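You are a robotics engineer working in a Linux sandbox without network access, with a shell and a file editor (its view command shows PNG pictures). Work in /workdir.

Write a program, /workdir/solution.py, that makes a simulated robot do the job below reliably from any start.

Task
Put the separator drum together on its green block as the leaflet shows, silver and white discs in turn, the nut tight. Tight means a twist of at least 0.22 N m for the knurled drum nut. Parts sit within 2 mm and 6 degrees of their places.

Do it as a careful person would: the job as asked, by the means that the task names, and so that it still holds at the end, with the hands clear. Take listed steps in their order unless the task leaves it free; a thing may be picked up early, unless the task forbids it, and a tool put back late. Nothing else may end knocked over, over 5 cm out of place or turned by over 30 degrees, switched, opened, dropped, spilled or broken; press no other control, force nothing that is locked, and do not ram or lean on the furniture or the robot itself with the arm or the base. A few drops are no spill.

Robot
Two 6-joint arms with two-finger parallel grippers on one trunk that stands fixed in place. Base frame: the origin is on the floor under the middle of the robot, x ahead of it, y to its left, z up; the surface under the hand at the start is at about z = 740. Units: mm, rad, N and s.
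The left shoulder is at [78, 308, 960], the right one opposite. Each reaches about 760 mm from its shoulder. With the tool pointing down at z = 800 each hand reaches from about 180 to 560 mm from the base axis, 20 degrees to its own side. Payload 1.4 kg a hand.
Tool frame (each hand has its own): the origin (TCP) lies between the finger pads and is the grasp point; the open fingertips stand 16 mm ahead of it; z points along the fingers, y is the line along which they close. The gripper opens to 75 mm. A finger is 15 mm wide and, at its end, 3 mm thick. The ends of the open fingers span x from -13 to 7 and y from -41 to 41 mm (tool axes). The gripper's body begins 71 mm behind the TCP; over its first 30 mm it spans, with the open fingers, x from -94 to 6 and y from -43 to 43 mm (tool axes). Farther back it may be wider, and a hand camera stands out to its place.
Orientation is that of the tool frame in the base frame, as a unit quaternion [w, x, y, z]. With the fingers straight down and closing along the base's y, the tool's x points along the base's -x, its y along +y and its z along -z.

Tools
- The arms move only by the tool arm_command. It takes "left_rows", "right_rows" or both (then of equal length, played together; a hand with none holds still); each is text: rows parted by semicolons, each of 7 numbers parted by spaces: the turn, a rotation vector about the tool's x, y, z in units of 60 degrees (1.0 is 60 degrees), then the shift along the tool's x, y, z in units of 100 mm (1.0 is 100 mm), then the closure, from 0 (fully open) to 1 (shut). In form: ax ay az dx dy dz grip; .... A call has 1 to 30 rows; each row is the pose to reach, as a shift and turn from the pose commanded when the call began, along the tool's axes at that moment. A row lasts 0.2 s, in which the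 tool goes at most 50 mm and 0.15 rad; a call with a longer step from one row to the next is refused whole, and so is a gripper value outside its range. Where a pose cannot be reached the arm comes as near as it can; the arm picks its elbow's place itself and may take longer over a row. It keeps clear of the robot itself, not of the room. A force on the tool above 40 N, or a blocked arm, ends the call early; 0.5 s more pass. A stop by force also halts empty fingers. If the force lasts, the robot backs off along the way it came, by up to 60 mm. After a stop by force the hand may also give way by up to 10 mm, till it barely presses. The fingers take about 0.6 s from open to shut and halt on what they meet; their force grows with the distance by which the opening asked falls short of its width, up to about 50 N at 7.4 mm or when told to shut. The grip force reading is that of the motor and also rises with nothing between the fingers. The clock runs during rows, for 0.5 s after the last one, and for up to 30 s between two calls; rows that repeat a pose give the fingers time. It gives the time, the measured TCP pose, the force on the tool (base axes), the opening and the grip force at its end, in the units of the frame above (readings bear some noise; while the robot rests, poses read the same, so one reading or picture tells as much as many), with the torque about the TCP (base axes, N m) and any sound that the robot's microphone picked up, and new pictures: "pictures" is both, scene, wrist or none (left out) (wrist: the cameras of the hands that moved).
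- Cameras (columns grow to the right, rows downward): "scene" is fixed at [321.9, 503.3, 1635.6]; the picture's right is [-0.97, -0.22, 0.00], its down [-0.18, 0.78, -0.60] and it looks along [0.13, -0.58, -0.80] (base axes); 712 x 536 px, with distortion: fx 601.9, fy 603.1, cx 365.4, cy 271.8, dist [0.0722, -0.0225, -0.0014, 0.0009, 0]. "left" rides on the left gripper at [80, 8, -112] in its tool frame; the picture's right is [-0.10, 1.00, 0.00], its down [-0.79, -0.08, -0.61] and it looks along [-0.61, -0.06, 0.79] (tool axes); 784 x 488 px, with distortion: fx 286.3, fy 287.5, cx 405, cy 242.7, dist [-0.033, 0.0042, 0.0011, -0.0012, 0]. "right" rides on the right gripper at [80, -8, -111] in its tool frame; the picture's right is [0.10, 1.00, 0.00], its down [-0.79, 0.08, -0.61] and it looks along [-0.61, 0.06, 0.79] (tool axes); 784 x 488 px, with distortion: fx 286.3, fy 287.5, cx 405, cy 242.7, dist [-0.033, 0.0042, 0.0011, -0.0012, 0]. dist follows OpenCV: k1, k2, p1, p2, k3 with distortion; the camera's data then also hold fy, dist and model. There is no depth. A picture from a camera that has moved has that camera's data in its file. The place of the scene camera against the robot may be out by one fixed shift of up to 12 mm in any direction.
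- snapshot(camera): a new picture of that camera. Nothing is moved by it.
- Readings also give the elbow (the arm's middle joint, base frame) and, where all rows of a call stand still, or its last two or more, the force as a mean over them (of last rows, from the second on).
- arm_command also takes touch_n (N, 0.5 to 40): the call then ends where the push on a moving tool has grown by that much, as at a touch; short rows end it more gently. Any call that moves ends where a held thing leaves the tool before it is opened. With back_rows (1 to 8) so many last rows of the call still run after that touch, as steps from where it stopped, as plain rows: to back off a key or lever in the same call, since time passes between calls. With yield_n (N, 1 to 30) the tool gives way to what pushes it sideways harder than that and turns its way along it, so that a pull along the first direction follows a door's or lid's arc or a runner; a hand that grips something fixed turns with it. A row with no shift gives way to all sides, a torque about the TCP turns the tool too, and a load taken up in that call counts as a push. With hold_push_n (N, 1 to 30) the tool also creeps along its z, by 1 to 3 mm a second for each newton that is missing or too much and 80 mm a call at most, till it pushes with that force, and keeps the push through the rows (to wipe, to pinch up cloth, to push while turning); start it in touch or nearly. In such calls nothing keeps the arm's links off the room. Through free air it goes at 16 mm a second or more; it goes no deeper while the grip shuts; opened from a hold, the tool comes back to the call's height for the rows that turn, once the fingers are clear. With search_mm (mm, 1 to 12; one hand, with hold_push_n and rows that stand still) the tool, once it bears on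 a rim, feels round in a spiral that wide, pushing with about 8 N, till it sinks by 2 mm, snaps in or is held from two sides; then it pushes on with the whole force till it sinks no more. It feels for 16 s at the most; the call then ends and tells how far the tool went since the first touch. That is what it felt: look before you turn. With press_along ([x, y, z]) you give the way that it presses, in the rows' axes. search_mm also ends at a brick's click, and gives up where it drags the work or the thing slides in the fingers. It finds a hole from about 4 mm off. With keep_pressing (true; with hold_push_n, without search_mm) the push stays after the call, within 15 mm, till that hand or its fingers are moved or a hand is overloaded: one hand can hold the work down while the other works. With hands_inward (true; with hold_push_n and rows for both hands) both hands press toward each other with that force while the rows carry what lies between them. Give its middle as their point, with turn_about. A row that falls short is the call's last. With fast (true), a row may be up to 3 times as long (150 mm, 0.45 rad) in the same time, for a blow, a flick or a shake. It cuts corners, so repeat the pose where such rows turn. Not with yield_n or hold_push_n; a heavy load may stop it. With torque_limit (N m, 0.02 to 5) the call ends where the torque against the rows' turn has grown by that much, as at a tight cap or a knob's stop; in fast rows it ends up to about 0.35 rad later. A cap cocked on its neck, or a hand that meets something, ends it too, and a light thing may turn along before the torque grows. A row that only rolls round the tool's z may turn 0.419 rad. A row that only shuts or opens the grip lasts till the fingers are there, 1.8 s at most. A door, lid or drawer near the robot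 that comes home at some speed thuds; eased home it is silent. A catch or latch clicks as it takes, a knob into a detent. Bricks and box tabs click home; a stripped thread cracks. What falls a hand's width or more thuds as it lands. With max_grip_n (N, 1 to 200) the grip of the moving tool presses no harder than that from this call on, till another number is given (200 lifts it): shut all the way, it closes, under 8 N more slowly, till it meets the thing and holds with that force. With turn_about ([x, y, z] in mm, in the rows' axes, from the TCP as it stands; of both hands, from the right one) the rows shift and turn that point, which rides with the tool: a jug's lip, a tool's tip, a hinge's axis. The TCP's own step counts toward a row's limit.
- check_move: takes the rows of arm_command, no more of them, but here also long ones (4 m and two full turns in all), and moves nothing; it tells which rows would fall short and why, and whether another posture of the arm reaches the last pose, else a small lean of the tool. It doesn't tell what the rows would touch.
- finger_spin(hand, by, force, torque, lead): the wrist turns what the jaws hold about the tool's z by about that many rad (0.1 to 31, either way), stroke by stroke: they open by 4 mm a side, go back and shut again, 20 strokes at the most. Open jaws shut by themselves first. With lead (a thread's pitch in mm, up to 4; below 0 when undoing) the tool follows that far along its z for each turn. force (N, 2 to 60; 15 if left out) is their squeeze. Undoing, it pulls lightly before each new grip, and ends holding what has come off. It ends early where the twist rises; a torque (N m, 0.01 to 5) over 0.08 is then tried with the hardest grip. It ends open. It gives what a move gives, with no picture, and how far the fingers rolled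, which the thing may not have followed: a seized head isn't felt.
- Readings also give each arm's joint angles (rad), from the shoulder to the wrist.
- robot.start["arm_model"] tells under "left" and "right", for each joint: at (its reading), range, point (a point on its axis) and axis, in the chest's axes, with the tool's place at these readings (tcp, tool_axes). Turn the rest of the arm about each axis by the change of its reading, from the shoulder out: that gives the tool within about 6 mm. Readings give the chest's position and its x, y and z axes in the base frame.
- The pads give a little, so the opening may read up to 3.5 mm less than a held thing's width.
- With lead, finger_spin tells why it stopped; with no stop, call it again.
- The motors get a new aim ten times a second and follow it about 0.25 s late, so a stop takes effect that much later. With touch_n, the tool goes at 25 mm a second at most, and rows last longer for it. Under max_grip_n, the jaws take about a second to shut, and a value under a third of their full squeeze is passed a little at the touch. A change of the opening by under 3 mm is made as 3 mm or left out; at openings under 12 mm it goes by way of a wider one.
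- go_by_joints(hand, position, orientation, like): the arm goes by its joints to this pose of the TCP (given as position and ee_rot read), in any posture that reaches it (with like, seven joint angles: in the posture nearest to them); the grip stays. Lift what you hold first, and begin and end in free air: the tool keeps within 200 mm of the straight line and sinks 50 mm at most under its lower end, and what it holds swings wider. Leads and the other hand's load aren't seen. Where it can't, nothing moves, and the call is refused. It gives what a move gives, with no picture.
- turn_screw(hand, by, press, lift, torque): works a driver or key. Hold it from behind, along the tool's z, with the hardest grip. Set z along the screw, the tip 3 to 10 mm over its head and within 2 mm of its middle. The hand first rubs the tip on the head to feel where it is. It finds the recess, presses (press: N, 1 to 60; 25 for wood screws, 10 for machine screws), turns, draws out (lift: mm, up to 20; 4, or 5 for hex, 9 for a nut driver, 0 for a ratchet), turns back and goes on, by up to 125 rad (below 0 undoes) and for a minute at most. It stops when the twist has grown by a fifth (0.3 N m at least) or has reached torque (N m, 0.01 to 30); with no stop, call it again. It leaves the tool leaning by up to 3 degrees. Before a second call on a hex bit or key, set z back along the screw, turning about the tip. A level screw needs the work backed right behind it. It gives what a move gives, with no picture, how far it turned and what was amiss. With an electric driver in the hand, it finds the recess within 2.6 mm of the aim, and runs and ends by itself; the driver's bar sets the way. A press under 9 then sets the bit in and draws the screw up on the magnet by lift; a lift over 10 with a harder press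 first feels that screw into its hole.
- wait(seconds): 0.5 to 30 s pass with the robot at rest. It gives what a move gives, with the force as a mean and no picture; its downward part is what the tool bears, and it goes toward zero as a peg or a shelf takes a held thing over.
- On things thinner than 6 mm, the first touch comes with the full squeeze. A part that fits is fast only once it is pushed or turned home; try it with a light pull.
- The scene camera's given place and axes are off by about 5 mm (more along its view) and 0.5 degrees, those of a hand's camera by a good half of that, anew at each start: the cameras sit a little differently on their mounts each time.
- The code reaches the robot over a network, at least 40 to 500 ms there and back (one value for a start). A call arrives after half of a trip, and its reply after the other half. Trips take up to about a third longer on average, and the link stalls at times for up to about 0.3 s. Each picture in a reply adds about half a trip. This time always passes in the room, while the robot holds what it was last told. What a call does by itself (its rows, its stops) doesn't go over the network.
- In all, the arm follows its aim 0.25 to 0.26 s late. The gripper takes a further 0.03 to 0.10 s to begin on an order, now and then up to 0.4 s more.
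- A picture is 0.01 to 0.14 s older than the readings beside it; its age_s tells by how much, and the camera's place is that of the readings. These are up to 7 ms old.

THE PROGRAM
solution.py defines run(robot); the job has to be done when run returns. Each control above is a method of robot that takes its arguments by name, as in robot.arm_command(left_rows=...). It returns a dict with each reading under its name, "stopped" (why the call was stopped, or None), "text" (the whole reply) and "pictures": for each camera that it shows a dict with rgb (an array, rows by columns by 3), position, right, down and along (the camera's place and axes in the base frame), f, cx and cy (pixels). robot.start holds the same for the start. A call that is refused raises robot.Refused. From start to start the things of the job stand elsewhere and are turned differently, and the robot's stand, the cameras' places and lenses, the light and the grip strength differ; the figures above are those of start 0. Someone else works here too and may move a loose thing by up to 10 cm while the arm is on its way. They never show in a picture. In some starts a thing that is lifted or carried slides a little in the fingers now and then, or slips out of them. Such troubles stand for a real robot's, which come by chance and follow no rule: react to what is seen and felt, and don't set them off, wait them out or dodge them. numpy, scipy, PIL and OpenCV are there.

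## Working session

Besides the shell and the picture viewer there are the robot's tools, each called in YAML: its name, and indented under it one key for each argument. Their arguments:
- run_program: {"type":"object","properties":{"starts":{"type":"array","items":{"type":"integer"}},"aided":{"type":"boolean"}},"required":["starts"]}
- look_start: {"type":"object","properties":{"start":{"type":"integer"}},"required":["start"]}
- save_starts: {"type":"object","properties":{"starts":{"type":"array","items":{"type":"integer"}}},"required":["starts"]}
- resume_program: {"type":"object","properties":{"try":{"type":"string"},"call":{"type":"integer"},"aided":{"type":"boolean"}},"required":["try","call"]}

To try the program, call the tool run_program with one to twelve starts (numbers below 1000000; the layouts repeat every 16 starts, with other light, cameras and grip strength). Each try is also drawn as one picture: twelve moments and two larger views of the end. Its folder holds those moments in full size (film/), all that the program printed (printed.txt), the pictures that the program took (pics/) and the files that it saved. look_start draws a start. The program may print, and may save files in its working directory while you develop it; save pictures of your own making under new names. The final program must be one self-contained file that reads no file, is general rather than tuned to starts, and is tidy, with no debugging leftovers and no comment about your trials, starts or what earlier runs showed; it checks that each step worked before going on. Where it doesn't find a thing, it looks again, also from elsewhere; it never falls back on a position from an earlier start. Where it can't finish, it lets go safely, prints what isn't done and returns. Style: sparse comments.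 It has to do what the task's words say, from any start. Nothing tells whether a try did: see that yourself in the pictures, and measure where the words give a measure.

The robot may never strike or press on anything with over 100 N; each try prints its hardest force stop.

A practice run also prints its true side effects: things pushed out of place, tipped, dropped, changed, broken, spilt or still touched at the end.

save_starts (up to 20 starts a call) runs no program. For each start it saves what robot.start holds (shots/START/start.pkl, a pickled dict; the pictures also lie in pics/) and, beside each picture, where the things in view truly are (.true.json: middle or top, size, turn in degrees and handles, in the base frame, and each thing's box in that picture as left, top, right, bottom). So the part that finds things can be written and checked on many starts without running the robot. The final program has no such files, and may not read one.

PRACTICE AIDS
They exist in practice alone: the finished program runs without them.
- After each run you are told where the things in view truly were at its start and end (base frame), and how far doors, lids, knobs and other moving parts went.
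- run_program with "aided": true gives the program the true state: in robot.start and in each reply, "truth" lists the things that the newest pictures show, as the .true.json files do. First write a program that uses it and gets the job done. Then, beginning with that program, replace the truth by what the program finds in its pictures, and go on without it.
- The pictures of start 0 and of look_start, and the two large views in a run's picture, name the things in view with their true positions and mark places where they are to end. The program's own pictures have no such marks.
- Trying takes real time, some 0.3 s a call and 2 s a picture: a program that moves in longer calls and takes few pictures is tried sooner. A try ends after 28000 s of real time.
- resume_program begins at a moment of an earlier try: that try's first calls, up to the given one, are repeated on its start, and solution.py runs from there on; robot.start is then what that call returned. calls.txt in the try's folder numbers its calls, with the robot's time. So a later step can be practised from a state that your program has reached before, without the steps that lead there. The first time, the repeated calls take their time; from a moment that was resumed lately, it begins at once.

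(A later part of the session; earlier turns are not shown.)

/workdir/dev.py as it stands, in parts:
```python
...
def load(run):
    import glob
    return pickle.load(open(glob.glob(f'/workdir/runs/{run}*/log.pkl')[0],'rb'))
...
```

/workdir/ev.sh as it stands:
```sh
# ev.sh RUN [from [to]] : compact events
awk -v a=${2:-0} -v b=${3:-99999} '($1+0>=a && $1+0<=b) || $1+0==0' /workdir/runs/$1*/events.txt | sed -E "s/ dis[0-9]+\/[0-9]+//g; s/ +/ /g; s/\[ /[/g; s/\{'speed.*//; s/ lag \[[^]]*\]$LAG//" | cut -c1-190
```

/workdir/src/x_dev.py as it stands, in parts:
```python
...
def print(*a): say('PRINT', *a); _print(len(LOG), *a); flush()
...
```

```bash
cd /workdir; for r in 18 19 20 28; do ls -l --time-style=full-iso runs/032_start$r | grep -E " film$" | awk '{print $7}'; done; sh ev.sh 032_start18 36 58; grep -h '!!' runs/032_start2*/events.txt | cut -c1-400
```

```text
19:00:15.137820410
19:39:12.093892666
19:21:44.661860281
19:20:47.049858499
 38 trim 1.79 -> 0.07 in 3
 39 look r jump [0.4 -0.1 0.3] blo52/0 con47/2 bot47/0
 39 held drum bottom seen47 local [17.5 -0. 48. ] at [445.4 76.5 768.3] tilt 0.3 open 12.1 true tilt 0 err [-0.2 0.1 -0.3]
 41 dip True 9.4 -> 1.9 [-1.5 -1.4 -7.5]
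 42 move r t112 [437.8 69. 805.6] d [-0.7 -0.2 -5.7] err [-0. -0.6 0.7 0.1 -0.1 0.1]
 43 !! arm_command None ["right hand out of reach, approached as far as the arm can: row 1 (row 1: the arm can't take that pose from this posture; short by 0.0 mm and 0.052 rad)"]
 44 PRINT the right hand fell short; trying again
 44 PLAN drum bottom [444.2 75.1 756.5] left swing 0 pitch 30 [] drum bottom
 45 move r t122 [307.5 -389.1 945.3] d [-130.5 -457.6 138.5] err [-0.7 0.8 -1.1 0.1 0. 0.4]
 46 move l t124 [307.1 389.8 946.8] d [0. 0. 0.] err [0.8 1.2 1.6 0.1 -0.2 0.1]
 47 grip l [55] 55.1 0.0 shift [-0.1 0.5 0.1]
 48 move l t132 [437.3 78.8 872.6] d [129.6 -312.6 -75.9] err [-2.6 -1.3 -1.4 0.1 0.3 -0.4]
 49 look l jump [1.3 0.9 -1.8] hol70/1 cov57/3 UNSEEN:drum bottom UNSEEN:drum bottom
 49 PRINT the drum bottom is not where it was; trying again
 49 CHECKPOINT call 48 real 180
 50 move r t135 [307.1 -388.9 945. ] d [0. 0. 0.] err [0. -0.3 0.1 -0.1 0. -0. ]
 51 grip r [75.] 74.6 0.0 shift [0.2 -0.2 0.3]
 52 !! arm_command None ["right hand out of reach, approached as far as the arm can: row 4 (row 4: the arm would meet the robot's body; short by 8.0 mm and 0.017 rad)"]
 53 PRINT the right hand fell short; trying again
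 53 CHECKPOINT call 52 real 187
 54 !! arm_command None ["right hand out of reach, approached as far as the arm can: row 1 (row 1: the arm would meet the robot's body; short by 8.0 mm and 0.035 rad)"]
 55 PRINT the right hand fell short; trying again
 55 CHECKPOINT call 54 real 189
 56 !! arm_command None ["right hand out of reach, approached as far as the arm can: row 1 (row 1: the arm would meet the robot's body; short by 11.0 mm and 0.035 rad)"]
 57 PRINT the right hand fell short; trying again
 57 CHECKPOINT call 56 real 191
 58 !! arm_command None ["right hand out of reach, approached as far as the arm can: row 1 (row 1: the arm would meet the robot's body; short by 9.0 mm and 0.035 rad)"]
 34 !! arm_command None ["right hand out of reach, approached as far as the arm can: row 1 (row 1: the arm can't take that pose from this posture; short by 0.0 mm and 0.052 rad)"]
 33 !! arm_command None ["right hand out of reach, approached as far as the arm can: row 1 (row 1: the arm can't take that pose from this posture; short by 0.0 mm and 0.052 rad)"]
```

```bash
cd /workdir && sh ev.sh 032_start20 29 50; echo;  sh ev.sh 032_start28 28 44
```

```text
 29 look r jump [-0.3 -0.6 -0.6] blo53/1 hol73/0 nut69/0 cov53/8 bot66/1
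 29 held drum bottom seen66 local [20.4 0.2 49.6] at [534.8 -87.1 790.7] tilt 0.5 open 11.9 true tilt 1 err [0.5 0.3 -0.1]
 30 move r t76 [530.6 -85.1 822.3] d [2.3 0.6 -21.6] err [0.1 0.1 0.5 0.3 0. -0. ]
 30 trim 0.29 -> 0.29 in 0
 31 look r jump [0.1 0.1 -0. ] blo49/0 hol74/0 nut69/0 cov62/1 bot65/0
 31 held drum bottom seen65 local [20.4 0.2 49.6] at [537.7 -86.4 769.6] tilt 0.4 open 11.9 true tilt 0 err [-0. 0. 0.8]
 32 dip True 10.4 -> 1.6 [-2.9 -1.6 -8.8]
 33 move r t81 [528.9 -85.9 808.7] d [0.2 0.2 -5.3] err [-1. -0.3 0.4 0. -0. 0.1]
 34 !! arm_command None ["right hand out of reach, approached as far as the arm can: row 1 (row 1: the arm can't take that pose from this posture; short by 0.0 mm and 0.052 rad)"]
 35 PRINT the right hand fell short; trying again
 35 PLAN drum bottom [535. -87.9 756.2] right swing 0 pitch 30 [] drum bottom
 36 move r t87 [528. -86.2 884.4] d [0. 0. 75.1] err [-0.4 -0.1 2.1 0.2 -0.2 -0. ]
 37 grip r [55] 55.1 0.1 shift [0. 0. 0.3]
 38 move r t93 [527.9 -91.2 872.3] d [0.2 -5. -14.5] err [-0.5 0.7 -3.5 -0.1 0.4 -0. ]
 39 look r jump [0.4 0.9 1. ] UNSEEN:drum bottom UNSEEN:drum bottom
 39 PRINT the drum bottom is not where it was; trying again
 39 CHECKPOINT call 38 real 138
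 40 move r t96 [527.8 -89.6 884.4] d [0. 0. 14.6] err [0.2 -0.1 2.6 0.3 -0.3 0. ]
 41 grip r [75.] 74.9 0.1 shift [-0.1 -0.1 -0.1]
 42 move r t101 [465.4 -117.3 894.6] d [-62.4 -27.6 7.6] err [0.3 -1.1 -3.1 -0.2 0.2 -0.2]
 43 look r jump [-0.2 -0.6 0.4] hol76/0 nut63/0
 43 found red cone [492.4 159.3 762.3] tilt 0 0.58 (array([1.4, -0.7, 0.3]), 0)
 43 found disc [488.8 78. 762.3] tilt 0 0.60 (array([0.8, -2. , 0.3]), 0)
 43 found disc [567.5 156.1 762.3] tilt 0 0.57 (array([3.5, -1.9, 0.3]), 0)
 43 found disc [417.6 162.3 762.3] tilt 0 0.56 (array([0.6, -0.7, 0.3]), 0)
 44 move r t108 [307.5 -389.1 945.3] d [-158. -269.8 53.1] err [-0.2 2.6 -1.5 0.3 0.1 0.1]
 45 move l t114 [475.7 -38.8 894.6] d [165.3 -430.4 -53.2] err [-1.1 -1.4 2.1 -0.3 0. -0.1]
 46 look l jump [-2. 2.4 -0.9] cov50/3
 46 found disc [564.5 69.3 762.2] tilt 0 0.60 (array([2.5, -8.7, 0.2]), 0)
 47 move l t121 [307.5 389.1 945.3] d [-164.1 425.9 47. ] err [0.6 0.6 -2.4 -0.3 0.5 0. ]
 48 move r t126 [409.6 -142.5 894. ] d [102.6 244.9 -50.6] err [1.4 -0.5 0.7 0.4 -0.4 -0.3]
 49 look r jump [-0.2 0.2 0.3] con54/2 hol78/0 rin75/0 nut61/0 cov56/1
 50 move r t132 [307.5 -389.1 945.3] d [-103.3 -246.3 50.1] err [-0.4 0.2 -1. -0. -0.1 0. ]

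 28 move r t64 [503.1 -4.7 818.9] d [2.2 -0.4 -22.6] err [0. -0.4 0.1 0. -0.2 0. ]
 28 trim 0.40 -> 0.40 in 0
 29 look r jump [-0.5 0.5 -0.4] blo45/0 bot66/0
 29 held drum bottom seen66 local [16.9 -0.1 47.7] at [512.1 -4.8 768.9] tilt 0.3 open 11.9 true tilt 1 err [-0.1 -0.6 0.2]
 31 dip True 9.9 -> -0.2 [-2.1 -1.6 -10. ]
 32 move r t70 [501.8 -5.9 805.2] d [0.6 -0.2 -3.5] err [-0.6 -0.1 0.5 -0.1 -0. -0. ]
 33 !! arm_command None ["right hand out of reach, approached as far as the arm can: row 1 (row 1: the arm can't take that pose from this posture; short by 0.0 mm and 0.052 rad)"]
 34 PRINT the right hand fell short; trying again
 34 PLAN drum bottom [510.4 -6.3 755.9] right swing 0 pitch 30 [] drum bottom
 35 move r t75 [501.2 -6.1 884.4] d [0. 0. 78.7] err [0.6 -0.1 -0.6 0. -0.1 -0. ]
 36 grip r [55] 55.1 0.1 shift [0.1 0. 0.1]
 37 move r t80 [503.9 -10.4 872. ] d [2. -4.3 -11.9] err [-1.5 -1.1 -2. -0.1 0.5 0.1]
 38 look r jump [0.1 -0. 0. ] UNSEEN:drum bottom UNSEEN:drum bottom
 38 PRINT the drum bottom is not where it was; trying again
 38 CHECKPOINT call 37 real 121
 39 move r t83 [502.4 -11.6 884.5] d [0. 0. 14.4] err [2.7 1.9 3. 0.6 -0.6 0. ]
 40 grip r [75.] 75.1 0.2 shift [-0. 0. -0.]
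 41 move r t87 [446.7 -47.9 894.6] d [-58.3 -38.2 7.1] err [-0.1 -0.2 -2.5 0.1 0.2 0.1]
 42 look r jump [-0.1 -0. -0. ] 
 42 found red cone [437.3 230.7 762.3] tilt 0 0.55 (array([-0.6, 9.7, 0.3]), 0)
 42 found disc [413.4 152.8 762.3] tilt 0 0.59 (array([0.4, 7.8, 0.3]), 0)
 42 found disc [341.6 175.7 762.3] tilt 0 0.57 (array([-1.4, 7.7, 0.3]), 0)
 42 found disc [366. 255.3 762.3] tilt 0 0.56 (array([-1. , 11.3, 0.3]), 0)
 42 found disc [485.1 129.9 762.3] tilt 0 0.53 (array([2.1, 7.9, 0.3]), 0)
 42 found disc [510.4 209.1 762.3] tilt 0 0.53 (array([2.4, 11.1, 0.3]), 0)
 42 found disc [391. 335.5 762.3] tilt 0 0.51 (array([-1. , 15.5, 0.3]), 0)
 42 found disc [463.2 311.5 762.3] tilt 0 0.49 (array([1.2, 14.5, 0.3]), 0)
 43 move r t94 [307.5 -389.1 945.3] d [-139.8 -341.3 51.6] err [-1.8 1. -1.1 0.5 0.3 0.1]
 44 move l t99 [447.6 35.7 894.6] d [139.2 -356. -53.7] err [1.5 -0.2 1.4 -0.4 -0.2 0.1]
```

```bash
cd /workdir && cat > t20.py <<'E'
from dev import *
L,S=load(sys.argv[1])
for n in range(int(sys.argv[2]),int(sys.argv[3])+1):
    name,kw,r=L[n-1]; print('##',n,name,{k:(v if len(str(v))<260 else '...'+str(v)[-200:]) for k,v in kw.items()})
    print(r['text'] if len(sys.argv)>4 and n==int(sys.argv[4]) else (r['t'],r['right_position'],r['right_ee_rot'],r['right_joint angles'],r['right_opening'],r['right_force']))
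E
OMP_NUM_THREADS=1 python3 t20.py 032_start28 31 35 33; tail -n 5 runs/032_start28/calls.txt | cut -c1-200; sed -n 31,34p runs/032_start28/calls.txt | cut -c1-300
```

```text
## 31 arm_command {'right_rows': '...00000;0.002082 0.003320 -0.001281 0.015480 -0.003274 0.016677 1.000000;0.002776 0.004426 -0.001707 0.020652 -0.004378 0.022222 1.000000;0.002776 0.004426 -0.001707 0.020652 -0.004378 0.022222 1.000000'}
(68.2, [503.5, -11.2, 808.5], [0.25, -0.004, 0.968, -0.015], [0.632, 0.911, 0.0, 1.216, 0.607, 1.885, 0.559], 11.9, [-6.4, -4.1, 1.6])
## 32 arm_command {'right_rows': '...-0.048986 -0.054671 0.044281 -0.207036 0.031760 -0.194687 1.000000;-0.048986 -0.054671 0.044281 -0.207036 0.031760 -0.194687 1.000000;-0.048986 -0.054671 0.044281 -0.207036 0.031760 -0.194687 1.000000'}
(69.6, [503.7, -11.3, 807.1], [0.255, -0.001, 0.967, -0.009], [0.63, 0.901, 0.0, 1.246, 0.574, 1.88, 0.562], 11.9, [9.6, 9.1, -2.3])
## 33 arm_command {'right_rows': '0.000000 0.000000 0.000000 0.000000 0.000000 0.000000 0.731733;0.000000 0.000000 0.000000 0.000000 0.000000 0.000000 0.731733;0.000000 0.000000 0.000000 0.000000 0.000000 0.000000 0.731733', 'max_grip_n': 200}
t: 71.3
left_position: [315.5, 385.7, 948.1]
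left_ee_rot: [0.077, -0.185, 0.98, -0.002]
left_force: [-5.4, -2.8, -1.8]
left_mean force: [-4.92, -2.93, -2.57]
left_moment: [-0.05, -0.09, 0.07]
left_opening: 75.1
left_grasp_force: 0.1
left_joint angles: [-0.346, 0.023, 0.0, 1.915, 1.052, 1.543, 0.03]
left_elbow: [85.1, 309.0, 1224.1]
right_position: [503.1, -11.1, 806.2]
right_ee_rot: [0.254, -0.002, 0.967, -0.01]
right_force: [-0.2, -1.4, -0.9]
right_mean force: [-0.93, -0.14, -0.27]
right_moment: [0.03, 0.02, 0.01]
right_opening: 20.1
right_grasp_force: 0.1
right_joint angles: [0.632, 0.902, 0.0, 1.246, 0.576, 1.881, 0.56]
right_elbow: [242.8, -166.1, 1123.9]
right hand out of reach, approached as far as the arm can: row 1 (row 1: the arm can't take that pose from this posture; short by 0.0 mm and 0.052 rad)
right joints allow a turn about the tool's z of: [1.396, -2.618]
chest position: [0.0, -0.0, 960.1]
chest axes: [[1.0, 0.0, 0.0], [0.0, 1.0, 0.0], [0.0, 0.0, 1.0]]
## 34 go_by_joints {'hand': 'right', 'position': [503.1, -11.1, 806.2], 'orientation': [0.254, -0.002, 0.967, -0.01], 'like': [0.632, 0.902, 0.0, 1.246, 0.576, 1.881, 0.56]}
(72.2, [502.9, -10.8, 806.2], [0.254, -0.002, 0.967, -0.01], [0.632, 0.902, 0.0, 1.246, 0.576, 1.881, 0.56], 20.1, [-0.9, 0.5, 0.5])
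## 35 arm_command {'right_rows': '...-0.020793 -0.033620 0.012140 -0.531219 0.004328 -0.891681 0.731733;-0.020793 -0.033620 0.012140 -0.531219 0.004328 -0.891681 0.731733;-0.020793 -0.033620 0.012140 -0.531219 0.004328 -0.891681 0.731733'}
(74.9, [503.0, -10.7, 885.4], [0.254, -0.002, 0.967, -0.01], [0.632, 0.822, 0.0, 1.072, 0.829, 1.881, 0.56], 20.1, [0.4, -0.9, -5.4])
468 1337.7 s arm_command
469 1342.6 s arm_command
470 1343.4 s arm_command
471 1347.2 s arm_command
472 1350.5 s arm_command
31 69.6 s arm_command
32 71.3 s arm_command
33 72.2 s go_by_joints
34 74.9 s arm_command
```

```bash
cd /workdir && for r in 032_start18:42 032_start20:33 032_start28:32; do LAG=xx sh ev.sh ${r%:*} $((${r#*:}-2)) ${r#*:} | grep -E "move|dip"; done; echo ok cases; for r in 032_start19 031_start27 031_start26 030_start1 029_start6; do grep -B2 -m1 "grip . \[20.1\]" runs/$r/events.txt | sed -E 's/ +/ /g' | cut -c1-170; done; python3 t20.py 032_start18 42 43 | cut -c1-250;  python3 t20.py 032_start20 33 34 | cut -c1-250; grep -c '!!' runs/0[23]*/events.txt
```

```text
 41 dip True 9.4 -> 1.9 [-1.5 -1.4 -7.5] lag [-2 27 -6 -8 0 0]
 42 move r t112 [437.8 69. 805.6] d [-0.7 -0.2 -5.7] err [-0. -0.6 0.7 0.1 -0.1 0.1] lag [8 -36 7 -23 14 -10]
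 32 dip True 10.4 -> 1.6 [-2.9 -1.6 -8.8] lag [2 23 -4 -9 3 2]
 33 move r t81 [528.9 -85.9 808.7] d [0.2 0.2 -5.3] err [-1. -0.3 0.4 0. -0. 0.1] lag [7 -34 5 -20 17 -11]
 31 dip True 9.9 -> -0.2 [-2.1 -1.6 -10. ] lag [-1 25 -4 -5 2 1]
 32 move r t70 [501.8 -5.9 805.2] d [0.6 -0.2 -3.5] err [-0.6 -0.1 0.5 -0.1 -0. -0. ] lag [-8 -37 11 -27 -10 11]
ok cases
 35 dip True 11.4 -> 1.8 [-2.4 -2.5 -9.6] lag [ -1 23 -7 -11 3 0]
 36 move r t79 [470.5 82.9 807.1] d [ 0.3 0.5 -5.5] err [-0.2 -0.3 1. -0.2 -0.1 -0.1] lag [ -8 22 15 -33 -14 -13]
 37 grip r [20.1] 20.0 0.0 shift [2.1 2.9 1.1]
146 dip True 9.8 -> -0.6 [ -2.4 -1. -10.4] lag [ 1 20 -6 -2 0 2]
147 move r t257 [ 507.1 -123.2 806.4] d [ 0.1 0.3 -3.1] err [-0. -0.5 0.4 0.1 0.1 -0.3] lag [ -6 -33 12 -27 -14 8]
148 grip r [20.1] 20.2 0.0 shift [0.7 0.2 0.2]
 36 dip True 10.1 -> 0.9 [-2.6 1.5 -9.3] lag [ 0 25 -6 -6 3 0]
 37 move l t77 [493.6 73.3 807. ] d [ 0.5 0.4 -4.5] err [-0.6 -0.4 0.4 -0. 0.2 -0. ] lag [ -8 -37 18 -33 -7 12]
 38 grip l [20.1] 19.9 0.1 shift [ 2.6 -1.5 1.8]
 32 dip True 10.2 -> 1.6 [-2.3 -1.3 -8.6] lag [-1 23 -4 -5 -3 0]
 33 move r t65 [434.1 -68.5 805.3] d [-0. -0.2 -5.3] err [ 0.2 0.1 1. -0.1 0.1 0.1] lag [ 0 16 20 -36 -1 -10]
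 34 grip r [20.1] 19.9 0.0 shift [-0.1 -0. -0. ]
 45 dip False 9.3 -> 4.2 [-1.4 -0.8 -5.1] lag [ 0 42 -5 -14 0 0]
 46 shake [ 0.2 0.1 -5.7]
 47 grip r [20.1] 19.9 0.2 shift [-0.4 -0.2 -1.7]
## 42 arm_command {'right_rows': '...0.013578 -0.082927 -0.026195 -0.187798 0.035198 -0.193166 1.000000;0.013578 -0.082927 -0.026195 -0.187798 0.035198 -0.193166 1.000000;0.013578 -0.082927 -0.026195 -0.187798 0.035198 -0.193166 1.000000'}
(111.6, [441.5, 63.2, 804.9], [0.222, -0.377, 0.894, 0.097], [0.756, 0.855, 0.0, 1.344, 0.452, 1.543, -0.037], 12.1, [10.2, 7.9, -2.8])
## 43 arm_command {'right_rows': '0.000000 0.000000 0.000000 0.000000 0.000000 0.000000 0.731733;0.000000 0.000000 0.000000 0.000000 0.000000 0.000000 0.731733;0.000000 0.000000 0.000000 0.000000 0.000000 0.000000 0.731733', 'max_grip_n': 200}
(114.0, [441.6, 62.8, 804.0], [0.221, -0.377, 0.894, 0.097], [0.756, 0.857, 0.0, 1.342, 0.456, 1.545, -0.037], 20.1, [0.3, 0.0, 0.4])
## 33 arm_command {'right_rows': '...-0.036254 -0.065387 0.002728 -0.147061 0.055899 -0.189116 1.000000;-0.036254 -0.065387 0.002728 -0.147061 0.055899 -0.189116 1.000000;-0.036254 -0.065387 0.002728 -0.147061 0.055899 -0.189116 1.000000'}
(81.2, [530.7, -83.6, 807.4], [0.24, 0.138, 0.96, -0.038], [0.487, 0.892, 0.0, 1.251, 0.641, 1.911, 0.709], 11.9, [11.1, 5.8, -1.0])
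## 34 arm_command {'right_rows': '0.000000 0.000000 0.000000 0.000000 0.000000 0.000000 0.731733;0.000000 0.000000 0.000000 0.000000 0.000000 0.000000 0.731733;0.000000 0.000000 0.000000 0.000000 0.000000 0.000000 0.731733', 'max_grip_n': 200}
(82.9, [530.6, -83.9, 806.7], [0.239, 0.139, 0.96, -0.039], [0.485, 0.894, 0.0, 1.248, 0.642, 1.911, 0.71], 20.1, [0.0, 0.2, -0.6])
runs/020_start0/events.txt:0
runs/021_start0/events.txt:0
runs/022_start0/events.txt:0
runs/023_start0/events.txt:0
runs/024_start0/events.txt:0
runs/025_start0/events.txt:0
runs/026_start0/events.txt:0
runs/027_start0/events.txt:0
runs/028_start1/events.txt:0
runs/029_start6/events.txt:0
runs/030_start1/events.txt:0
runs/031_start26/events.txt:0
runs/031_start27/events.txt:0
runs/032_start18/events.txt:7
runs/032_start19/events.txt:0
runs/032_start20/events.txt:1
runs/032_start28/events.txt:1
```

```bash
cd /workdir && cat > t21.py <<'E'
from dev import *
import re
for run in sys.argv[1:]:
    L,S=load(run); print(run); lag=None
    for l in open(f'runs/{run}/events.txt'):
        m=re.match(r'\s*(\d+) (move|dip) .* lag \[(.*)\]',l)
        if m: lag=np.array(m[3].split(),int)
        m=re.match(r'\s*(\d+) grip (\w) \[(.*?)\]',l)
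        if m:
            n=int(m[1]); side='left' if m[2]=='l' else 'right'; a,b=L[n-2][2],L[n-1][2]
            if a[side+'_grasp_force']>5: print(' ',n,side[0],'open %.0f->%.0f'%(a[side+'_opening'],b[side+'_opening']),'lag',lag,'sum',lag[1:4].sum(),'F',np.array(a[side+'_force']).round(0),np.array(b[side+'_force']).round(0),'M',a[side+'_moment'],b[side+'_moment'],'dt %.1f'%(b['t']-a['t']))
    del L,S
E
OMP_NUM_THREADS=1 timeout 300 python3 t21.py 031_start26 031_start27 032_start19
```

```text
031_start26
  38 l open 12->20 lag [ -8 -37  18 -33  -7  12] sum -52 F [ 8. -6. -3.] [ 9. -5. -2.] M [0.19, 0.09, -0.04] [0.13, 0.05, -0.09] dt 1.4
  55 r open 3->8 lag [-3 17 -3 -1  1 -2] sum 13 F [-2. -1.  3.] [-1. -0.  2.] M [0.01, 0.06, 0.01] [0.02, 0.07, -0.01] dt 1.2
  80 r open 2->9 lag [ 1 22 -2  0  0  0] sum 20 F [-11.  -8.   0.] [-0.  1.  0.] M [0.01, -0.05, -0.01] [-0.01, 0.0, 0.0] dt 2.3
  133 r open 18->28 lag [ -7  27 -21 -22  12  10] sum -16 F [-10.  -7.   1.] [-0.  1. -0.] M [0.01, 0.11, 0.09] [-0.03, -0.01, -0.01] dt 2.3
  168 l open 47->66 lag [ -8  29   8 -17 -13 -15] sum 20 F [ 1. -3.  4.] [-3.  0.  3.] M [0.11, 0.05, 0.16] [0.07, 0.02, 0.13] dt 1.4
  194 l open 47->67 lag [ -7  24  16 -20   0  -1] sum 20 F [ 1. -2.  3.] [-0. -0.  4.] M [0.04, 0.09, 0.06] [0.09, 0.1, -0.01] dt 1.4
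  218 l open 47->67 lag [ -7  22  21 -28 -12  -1] sum 15 F [ 0. -1.  4.] [ 0. -2.  3.] M [0.12, 0.08, 0.03] [0.11, 0.08, 0.02] dt 1.4
  240 l open 46->66 lag [  1  24  12 -17   1  12] sum 19 F [ 2. -0.  3.] [ 1. -0.  3.] M [0.06, 0.11, -0.07] [0.07, 0.09, -0.09] dt 1.4
  264 l open 47->66 lag [  0 -36  17 -19  14  17] sum -38 F [11. -5. -1.] [ 9. -5. -1.] M [0.02, 0.12, -0.13] [0.01, 0.09, -0.12] dt 1.4
  295 l open 46->66 lag [  0 -34  20 -30  12  -1] sum -44 F [10. -6. -2.] [ 9. -6. -2.] M [0.01, 0.15, -0.08] [0.0, 0.15, -0.02] dt 1.4
  317 l open 46->66 lag [  0 -37  19 -21 -11  13] sum -39 F [11. -6. -1.] [10. -5. -2.] M [0.17, 0.07, -0.05] [0.15, 0.05, -0.08] dt 1.4
  339 l open 47->67 lag [ 0 23 -2 -3  3  2] sum 18 F [-6.  3.  1.] [-6.  3.  1.] M [0.02, 0.0, 0.0] [0.01, 0.01, 0.01] dt 1.4
  427 r open 59->75 lag [ -1  20  20 -35 -12  -9] sum 5 F [1. 1. 3.] [-1. -0.  1.] M [-0.1, 0.08, -0.08] [0.03, 0.01, -0.01] dt 1.8
  445 r open 34->48 lag [-2 20 -3 -6 -3 -2] sum 11 F [-5. -2.  2.] [-0.  1.  1.] M [0.03, -0.02, -0.03] [-0.01, -0.02, 0.01] dt 1.8
  496 r open 34->49 lag [ -1   5  20 -12   0   0] sum 13 F [-1. -2.  0.] [-12. -10.  -1.] M [0.07, 0.03, 0.04] [0.04, -0.07, 0.02] dt 1.4
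031_start27
  148 r open 12->20 lag [ -6 -33  12 -27 -14   8] sum -48 F [ 7.  4. -2.] [ 6.  2. -2.] M [-0.16, 0.09, 0.04] [-0.1, 0.05, 0.02] dt 1.5
  172 r open 4->9 lag [ 0 24 -2 -1  0  0] sum 21 F [-6. -1.  2.] [-5. -1.  3.] M [-0.05, -0.02, -0.02] [0.0, 0.04, -0.04] dt 1.3
  213 r open 18->28 lag [  9  24  16 -25  16  -1] sum 15 F [-1. -0.  4.] [-0. -1.  4.] M [0.02, 0.1, 0.03] [0.05, 0.12, 0.09] dt 1.5
  251 r open 47->66 lag [ -1  25  22 -22  12  18] sum 25 F [1. 0. 6.] [ 0. -0.  0.] M [0.01, 0.12, 0.08] [-0.06, 0.03, 0.0] dt 2.0
  274 r open 46->66 lag [  8  19  14 -13  16  13] sum 20 F [ 1. -1.  3.] [-2. -2.  3.] M [0.02, 0.12, 0.06] [0.05, 0.03, 0.11] dt 1.6
  302 l open 46->66 lag [  7  25  19 -21  14   1] sum 23 F [ 2. -0.  2.] [ 2. -1.  3.] M [0.0, 0.07, -0.04] [-0.01, 0.13, -0.03] dt 1.6
  326 r open 46->66 lag [  7  26  13 -17  12  13] sum 22 F [ 0. -0.  4.] [-2. -2.  2.] M [0.02, 0.12, 0.11] [0.01, 0.08, 0.1] dt 1.5
  348 r open 47->66 lag [  7  20  17 -21  13  14] sum 16 F [ 1. -0.  3.] [1. 1. 4.] M [-0.01, 0.12, 0.12] [-0.02, 0.08, 0.12] dt 1.5
  378 l open 47->66 lag [  7 -50  37 -40  13  12] sum -53 F [12. -8. -2.] [ 14. -11.  -2.] M [0.02, 0.1, -0.13] [0.06, 0.12, -0.15] dt 1.6
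  402 l open 46->67 lag [-1 23 -1 -3 -2  2] sum 19 F [-6.  5.  1.] [-4.  3.  1.] M [0.01, -0.03, 0.03] [0.02, 0.0, 0.01] dt 1.5
  427 r open 46->66 lag [ 2 31 -3 -2  2  0] sum 26 F [-5. -2.  2.] [-5. -2.  2.] M [0.0, 0.07, 0.04] [-0.01, -0.05, -0.01] dt 1.6
  465 r open 58->75 lag [  1  17  20 -28 -11  13] sum 9 F [-0. -0.  4.] [1. 1. 3.] M [-0.15, 0.05, 0.07] [-0.13, 0.04, 0.05] dt 1.6
  494 r open 34->48 lag [ 0 18 -4 -5  0  0] sum 9 F [-6. -2.  0.] [-7. -1.  1.] M [0.03, 0.01, -0.04] [0.01, 0.05, -0.08] dt 1.6
032_start19
  37 r open 12->20 lag [ -8  22  15 -33 -14 -13] sum 4 F [0. 1. 4.] [0. 2. 3.] M [-0.1, 0.12, -0.09] [-0.08, 0.05, -0.13] dt 1.6
  58 r open 3->9 lag [-1 27 -3 -2  4 -2] sum 22 F [-5. -5.  2.] [2. 2. 1.] M [-0.04, 0.01, -0.05] [-0.01, 0.0, -0.03] dt 2.0
  95 r open 18->28 lag [ -7  28  11 -13  14  13] sum 26 F [-0.  2.  4.] [-1. -0.  3.] M [-0.07, 0.1, 0.1] [-0.02, 0.06, 0.08] dt 1.6
  141 l open 46->66 lag [ -1  26  10 -15  12 -14] sum 21 F [-0. -1.  3.] [-1. -0.  3.] M [-0.05, 0.15, 0.08] [-0.05, 0.16, 0.05] dt 1.5
  170 l open 47->66 lag [ -8  23  16 -23 -16  12] sum 16 F [-1. -1.  4.] [ 0. -2.  3.] M [0.14, 0.04, -0.05] [0.15, 0.04, -0.03] dt 1.6
  195 l open 47->67 lag [ -1  22  17 -23 -15  12] sum 16 F [0. 0. 2.] [ 0. -1.  3.] M [0.14, 0.04, -0.04] [0.14, 0.04, -0.05] dt 1.5
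  219 l open 47->66 lag [ -6  24  10 -15 -12  12] sum 19 F [-0. -1.  3.] [-3.  0.  3.] M [0.16, 0.02, -0.02] [0.12, 0.0, -0.06] dt 1.5
  244 l open 47->66 lag [ -6  21 -17  11  -2  -9] sum 15 F [-9.  4.  1.] [-7.  1.  1.] M [-0.08, -0.06, 0.1] [-0.03, 0.0, 0.03] dt 1.5
  270 l open 46->66 lag [  1 -37  19 -25   1  13] sum -43 F [ 9. -4. -2.] [ 9. -6. -1.] M [0.06, 0.14, -0.08] [0.09, 0.09, -0.05] dt 1.5
  292 l open 47->67 lag [  0 -39  24 -26 -14 -13] sum -41 F [ 8. -6. -1.] [ 9. -5. -1.] M [0.13, 0.09, 0.1] [0.08, 0.08, 0.1] dt 1.5
  315 l open 46->66 lag [ 2 24 -4  0  2 -2] sum 20 F [-7.  3.  1.] [-7.  4.  1.] M [-0.06, -0.03, 0.0] [-0.09, -0.03, -0.01] dt 1.6
  342 l open 58->75 lag [  7 -37  16 -29  14 -11] sum -50 F [10. -5. -2.] [ 7. -3. -2.] M [-0.02, 0.21, 0.0] [-0.04, 0.1, 0.05] dt 1.6
  388 r open 34->49 lag [ 0 23 -8 -6  1  0] sum 9 F [-4. -5.  0.] [-7. -6.  0.] M [-0.13, 0.03, -0.04] [0.01, 0.02, -0.02] dt 1.3
  469 l open 34->46 lag [  7 -27  10 -11 -12 -12] sum -28 F [11. -5. -0.] [ 9. -4. -0.] M [0.14, 0.19, 0.15] [0.04, 0.03, 0.12] dt 1.5
```

```bash
cd /workdir && f() { LAG=xx sh ev.sh $1 $2 $3 | grep -E "move r|grip r" | head -${4:-4} | sed -E 's/ t[0-9]+ \[[^]]*\]//' ; echo; }; f 031_start26 80 99; f 031_start26 133 200; f 031_start26 427 440;  f 031_start26 445 455; f 031_start27 251 270; f 032_start19 58 70; python3 t20.py 031_start26 132 134 | cut -c1-200
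```

```text
 80 grip r [9.2] 8.8 0.1 shift [-0.1 -0. -0.1]
 81 move r d [0. 0. 94.6] err [-1.3 -0.2 -3. -0.1 0.3 0.1] lag [1 30 -35 24 0 2]
 82 move r d [0. 0. 3.] err [0. 0. -2.7 0. -0. 0. ] lag [1 31 -36 28 -2 1]
 83 grip r [75.] 74.5 0.0 shift [-0. -0. 0.3]

133 grip r [27.4] 28.1 0.0 shift [0. 0. 0.]
134 move r d [0. 0. 72.4] err [0.9 -1.1 -1.2 -0.1 0.2 -0.2] lag [-5 -44 -15 11 12 12]
136 move r d [0. 0. 1.4] err [0.7 0.2 1.2 0.1 -0.2 -0. ] lag [-7 -38 -18 15 12 13]
137 grip r [75.] 74.8 0.1 shift [0.2 -0. 0.5]

427 grip r [80.7] 74.7 0.0 shift [-0. -0. -0.]
428 move r d [0. 0. 79.] err [0.4 0.6 -0.8 0. 0.1 0.2] lag [1 -44 -14 12 -11 -10]
430 move r d [0. 0. 1.5] err [0.6 0.6 1.6 0.1 -0.1 0. ] lag [0 -39 -15 12 -12 -13]
431 grip r [56] 55.6 0.0 shift [0.1 0.1 0.5]

445 grip r [48.2] 47.9 0.0 shift [-0. 0. 0.]
446 move r d [0. 0. 116.9] err [0.2 0.1 -1.6 -0.2 0.3 0. ] lag [0 -37 -14 11 0 1]
447 move r d [0. 0. 1.6] err [0.2 0.1 -1.2 0. -0.1 0. ] lag [0 -31 -24 21 0 1]
448 grip r [56] 55.8 0.1 shift [-0. -0. -0.]

251 grip r [66.4] 65.9 0.0 shift [0.1 -0.3 0. ]
252 move r d [0. 0. 94.7] err [0.8 -0.2 -0.3 -0.1 -0.1 -0.1] lag [0 -34 -19 16 9 11]
254 move r d [0. 0. 0.1] err [0.4 0.2 1.4 0. -0.1 -0. ] lag [1 -31 -16 12 12 12]
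255 grip r [70] 69.8 0.1 shift [0.1 0.1 0.3]

 58 grip r [9.2] 8.6 0.0 shift [0.3 0.2 0.1]
 59 move r d [0. 0. 93.4] err [0.5 0.7 1.9 0.2 -0.1 -0. ] lag [2 -38 -14 12 0 1]
 60 move r d [0. 0. 0.] err [-0.4 -0.4 1.7 -0. 0. -0. ] lag [2 -36 -18 9 0 1]
 61 grip r [75.] 75.0 0.1 shift [0.2 0.1 0.6]

## 132 arm_command {'right_rows': '...0.010559 -0.036056 0.042113 -0.133242 -0.108339 -0.022391 1.000000;0.010559 -0.036056 0.042113 -0.133242 -0.108339 -0.022391 1.000000;0.010559 -0.036056 0.042113 
(258.5, [499.3, 69.5, 814.6], [0.246, -0.337, 0.904, 0.093], [0.698, 1.014, 0.0, 1.019, 0.578, 1.56, -0.014], 18.0, [-10.3, -7.2, 1.2])
## 133 arm_command {'right_rows': '0.000000 0.000000 0.000000 0.000000 0.000000 0.000000 0.634667;0.000000 0.000000 0.000000 0.000000 0.000000 0.000000 0.634667;0.000000 0.000000 0.000000 0.000000 0.0
(260.8, [498.5, 70.5, 815.2], [0.246, -0.339, 0.903, 0.094], [0.7, 1.012, 0.0, 1.019, 0.578, 1.559, -0.016], 28.1, [-0.2, 1.0, -0.1])
## 134 arm_command {'right_rows': '...0.000306 -0.028889 0.002814 -0.522176 -0.004383 -0.942390 0.634667;0.000306 -0.028889 0.002814 -0.522176 -0.004383 -0.942390 0.634667;0.000306 -0.028889 0.002814 
(263.6, [499.7, 68.0, 887.9], [0.245, -0.336, 0.905, 0.093], [0.695, 0.969, 0.0, 0.81, 0.833, 1.56, -0.014], 28.1, [-0.5, 0.2, -4.0])
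```

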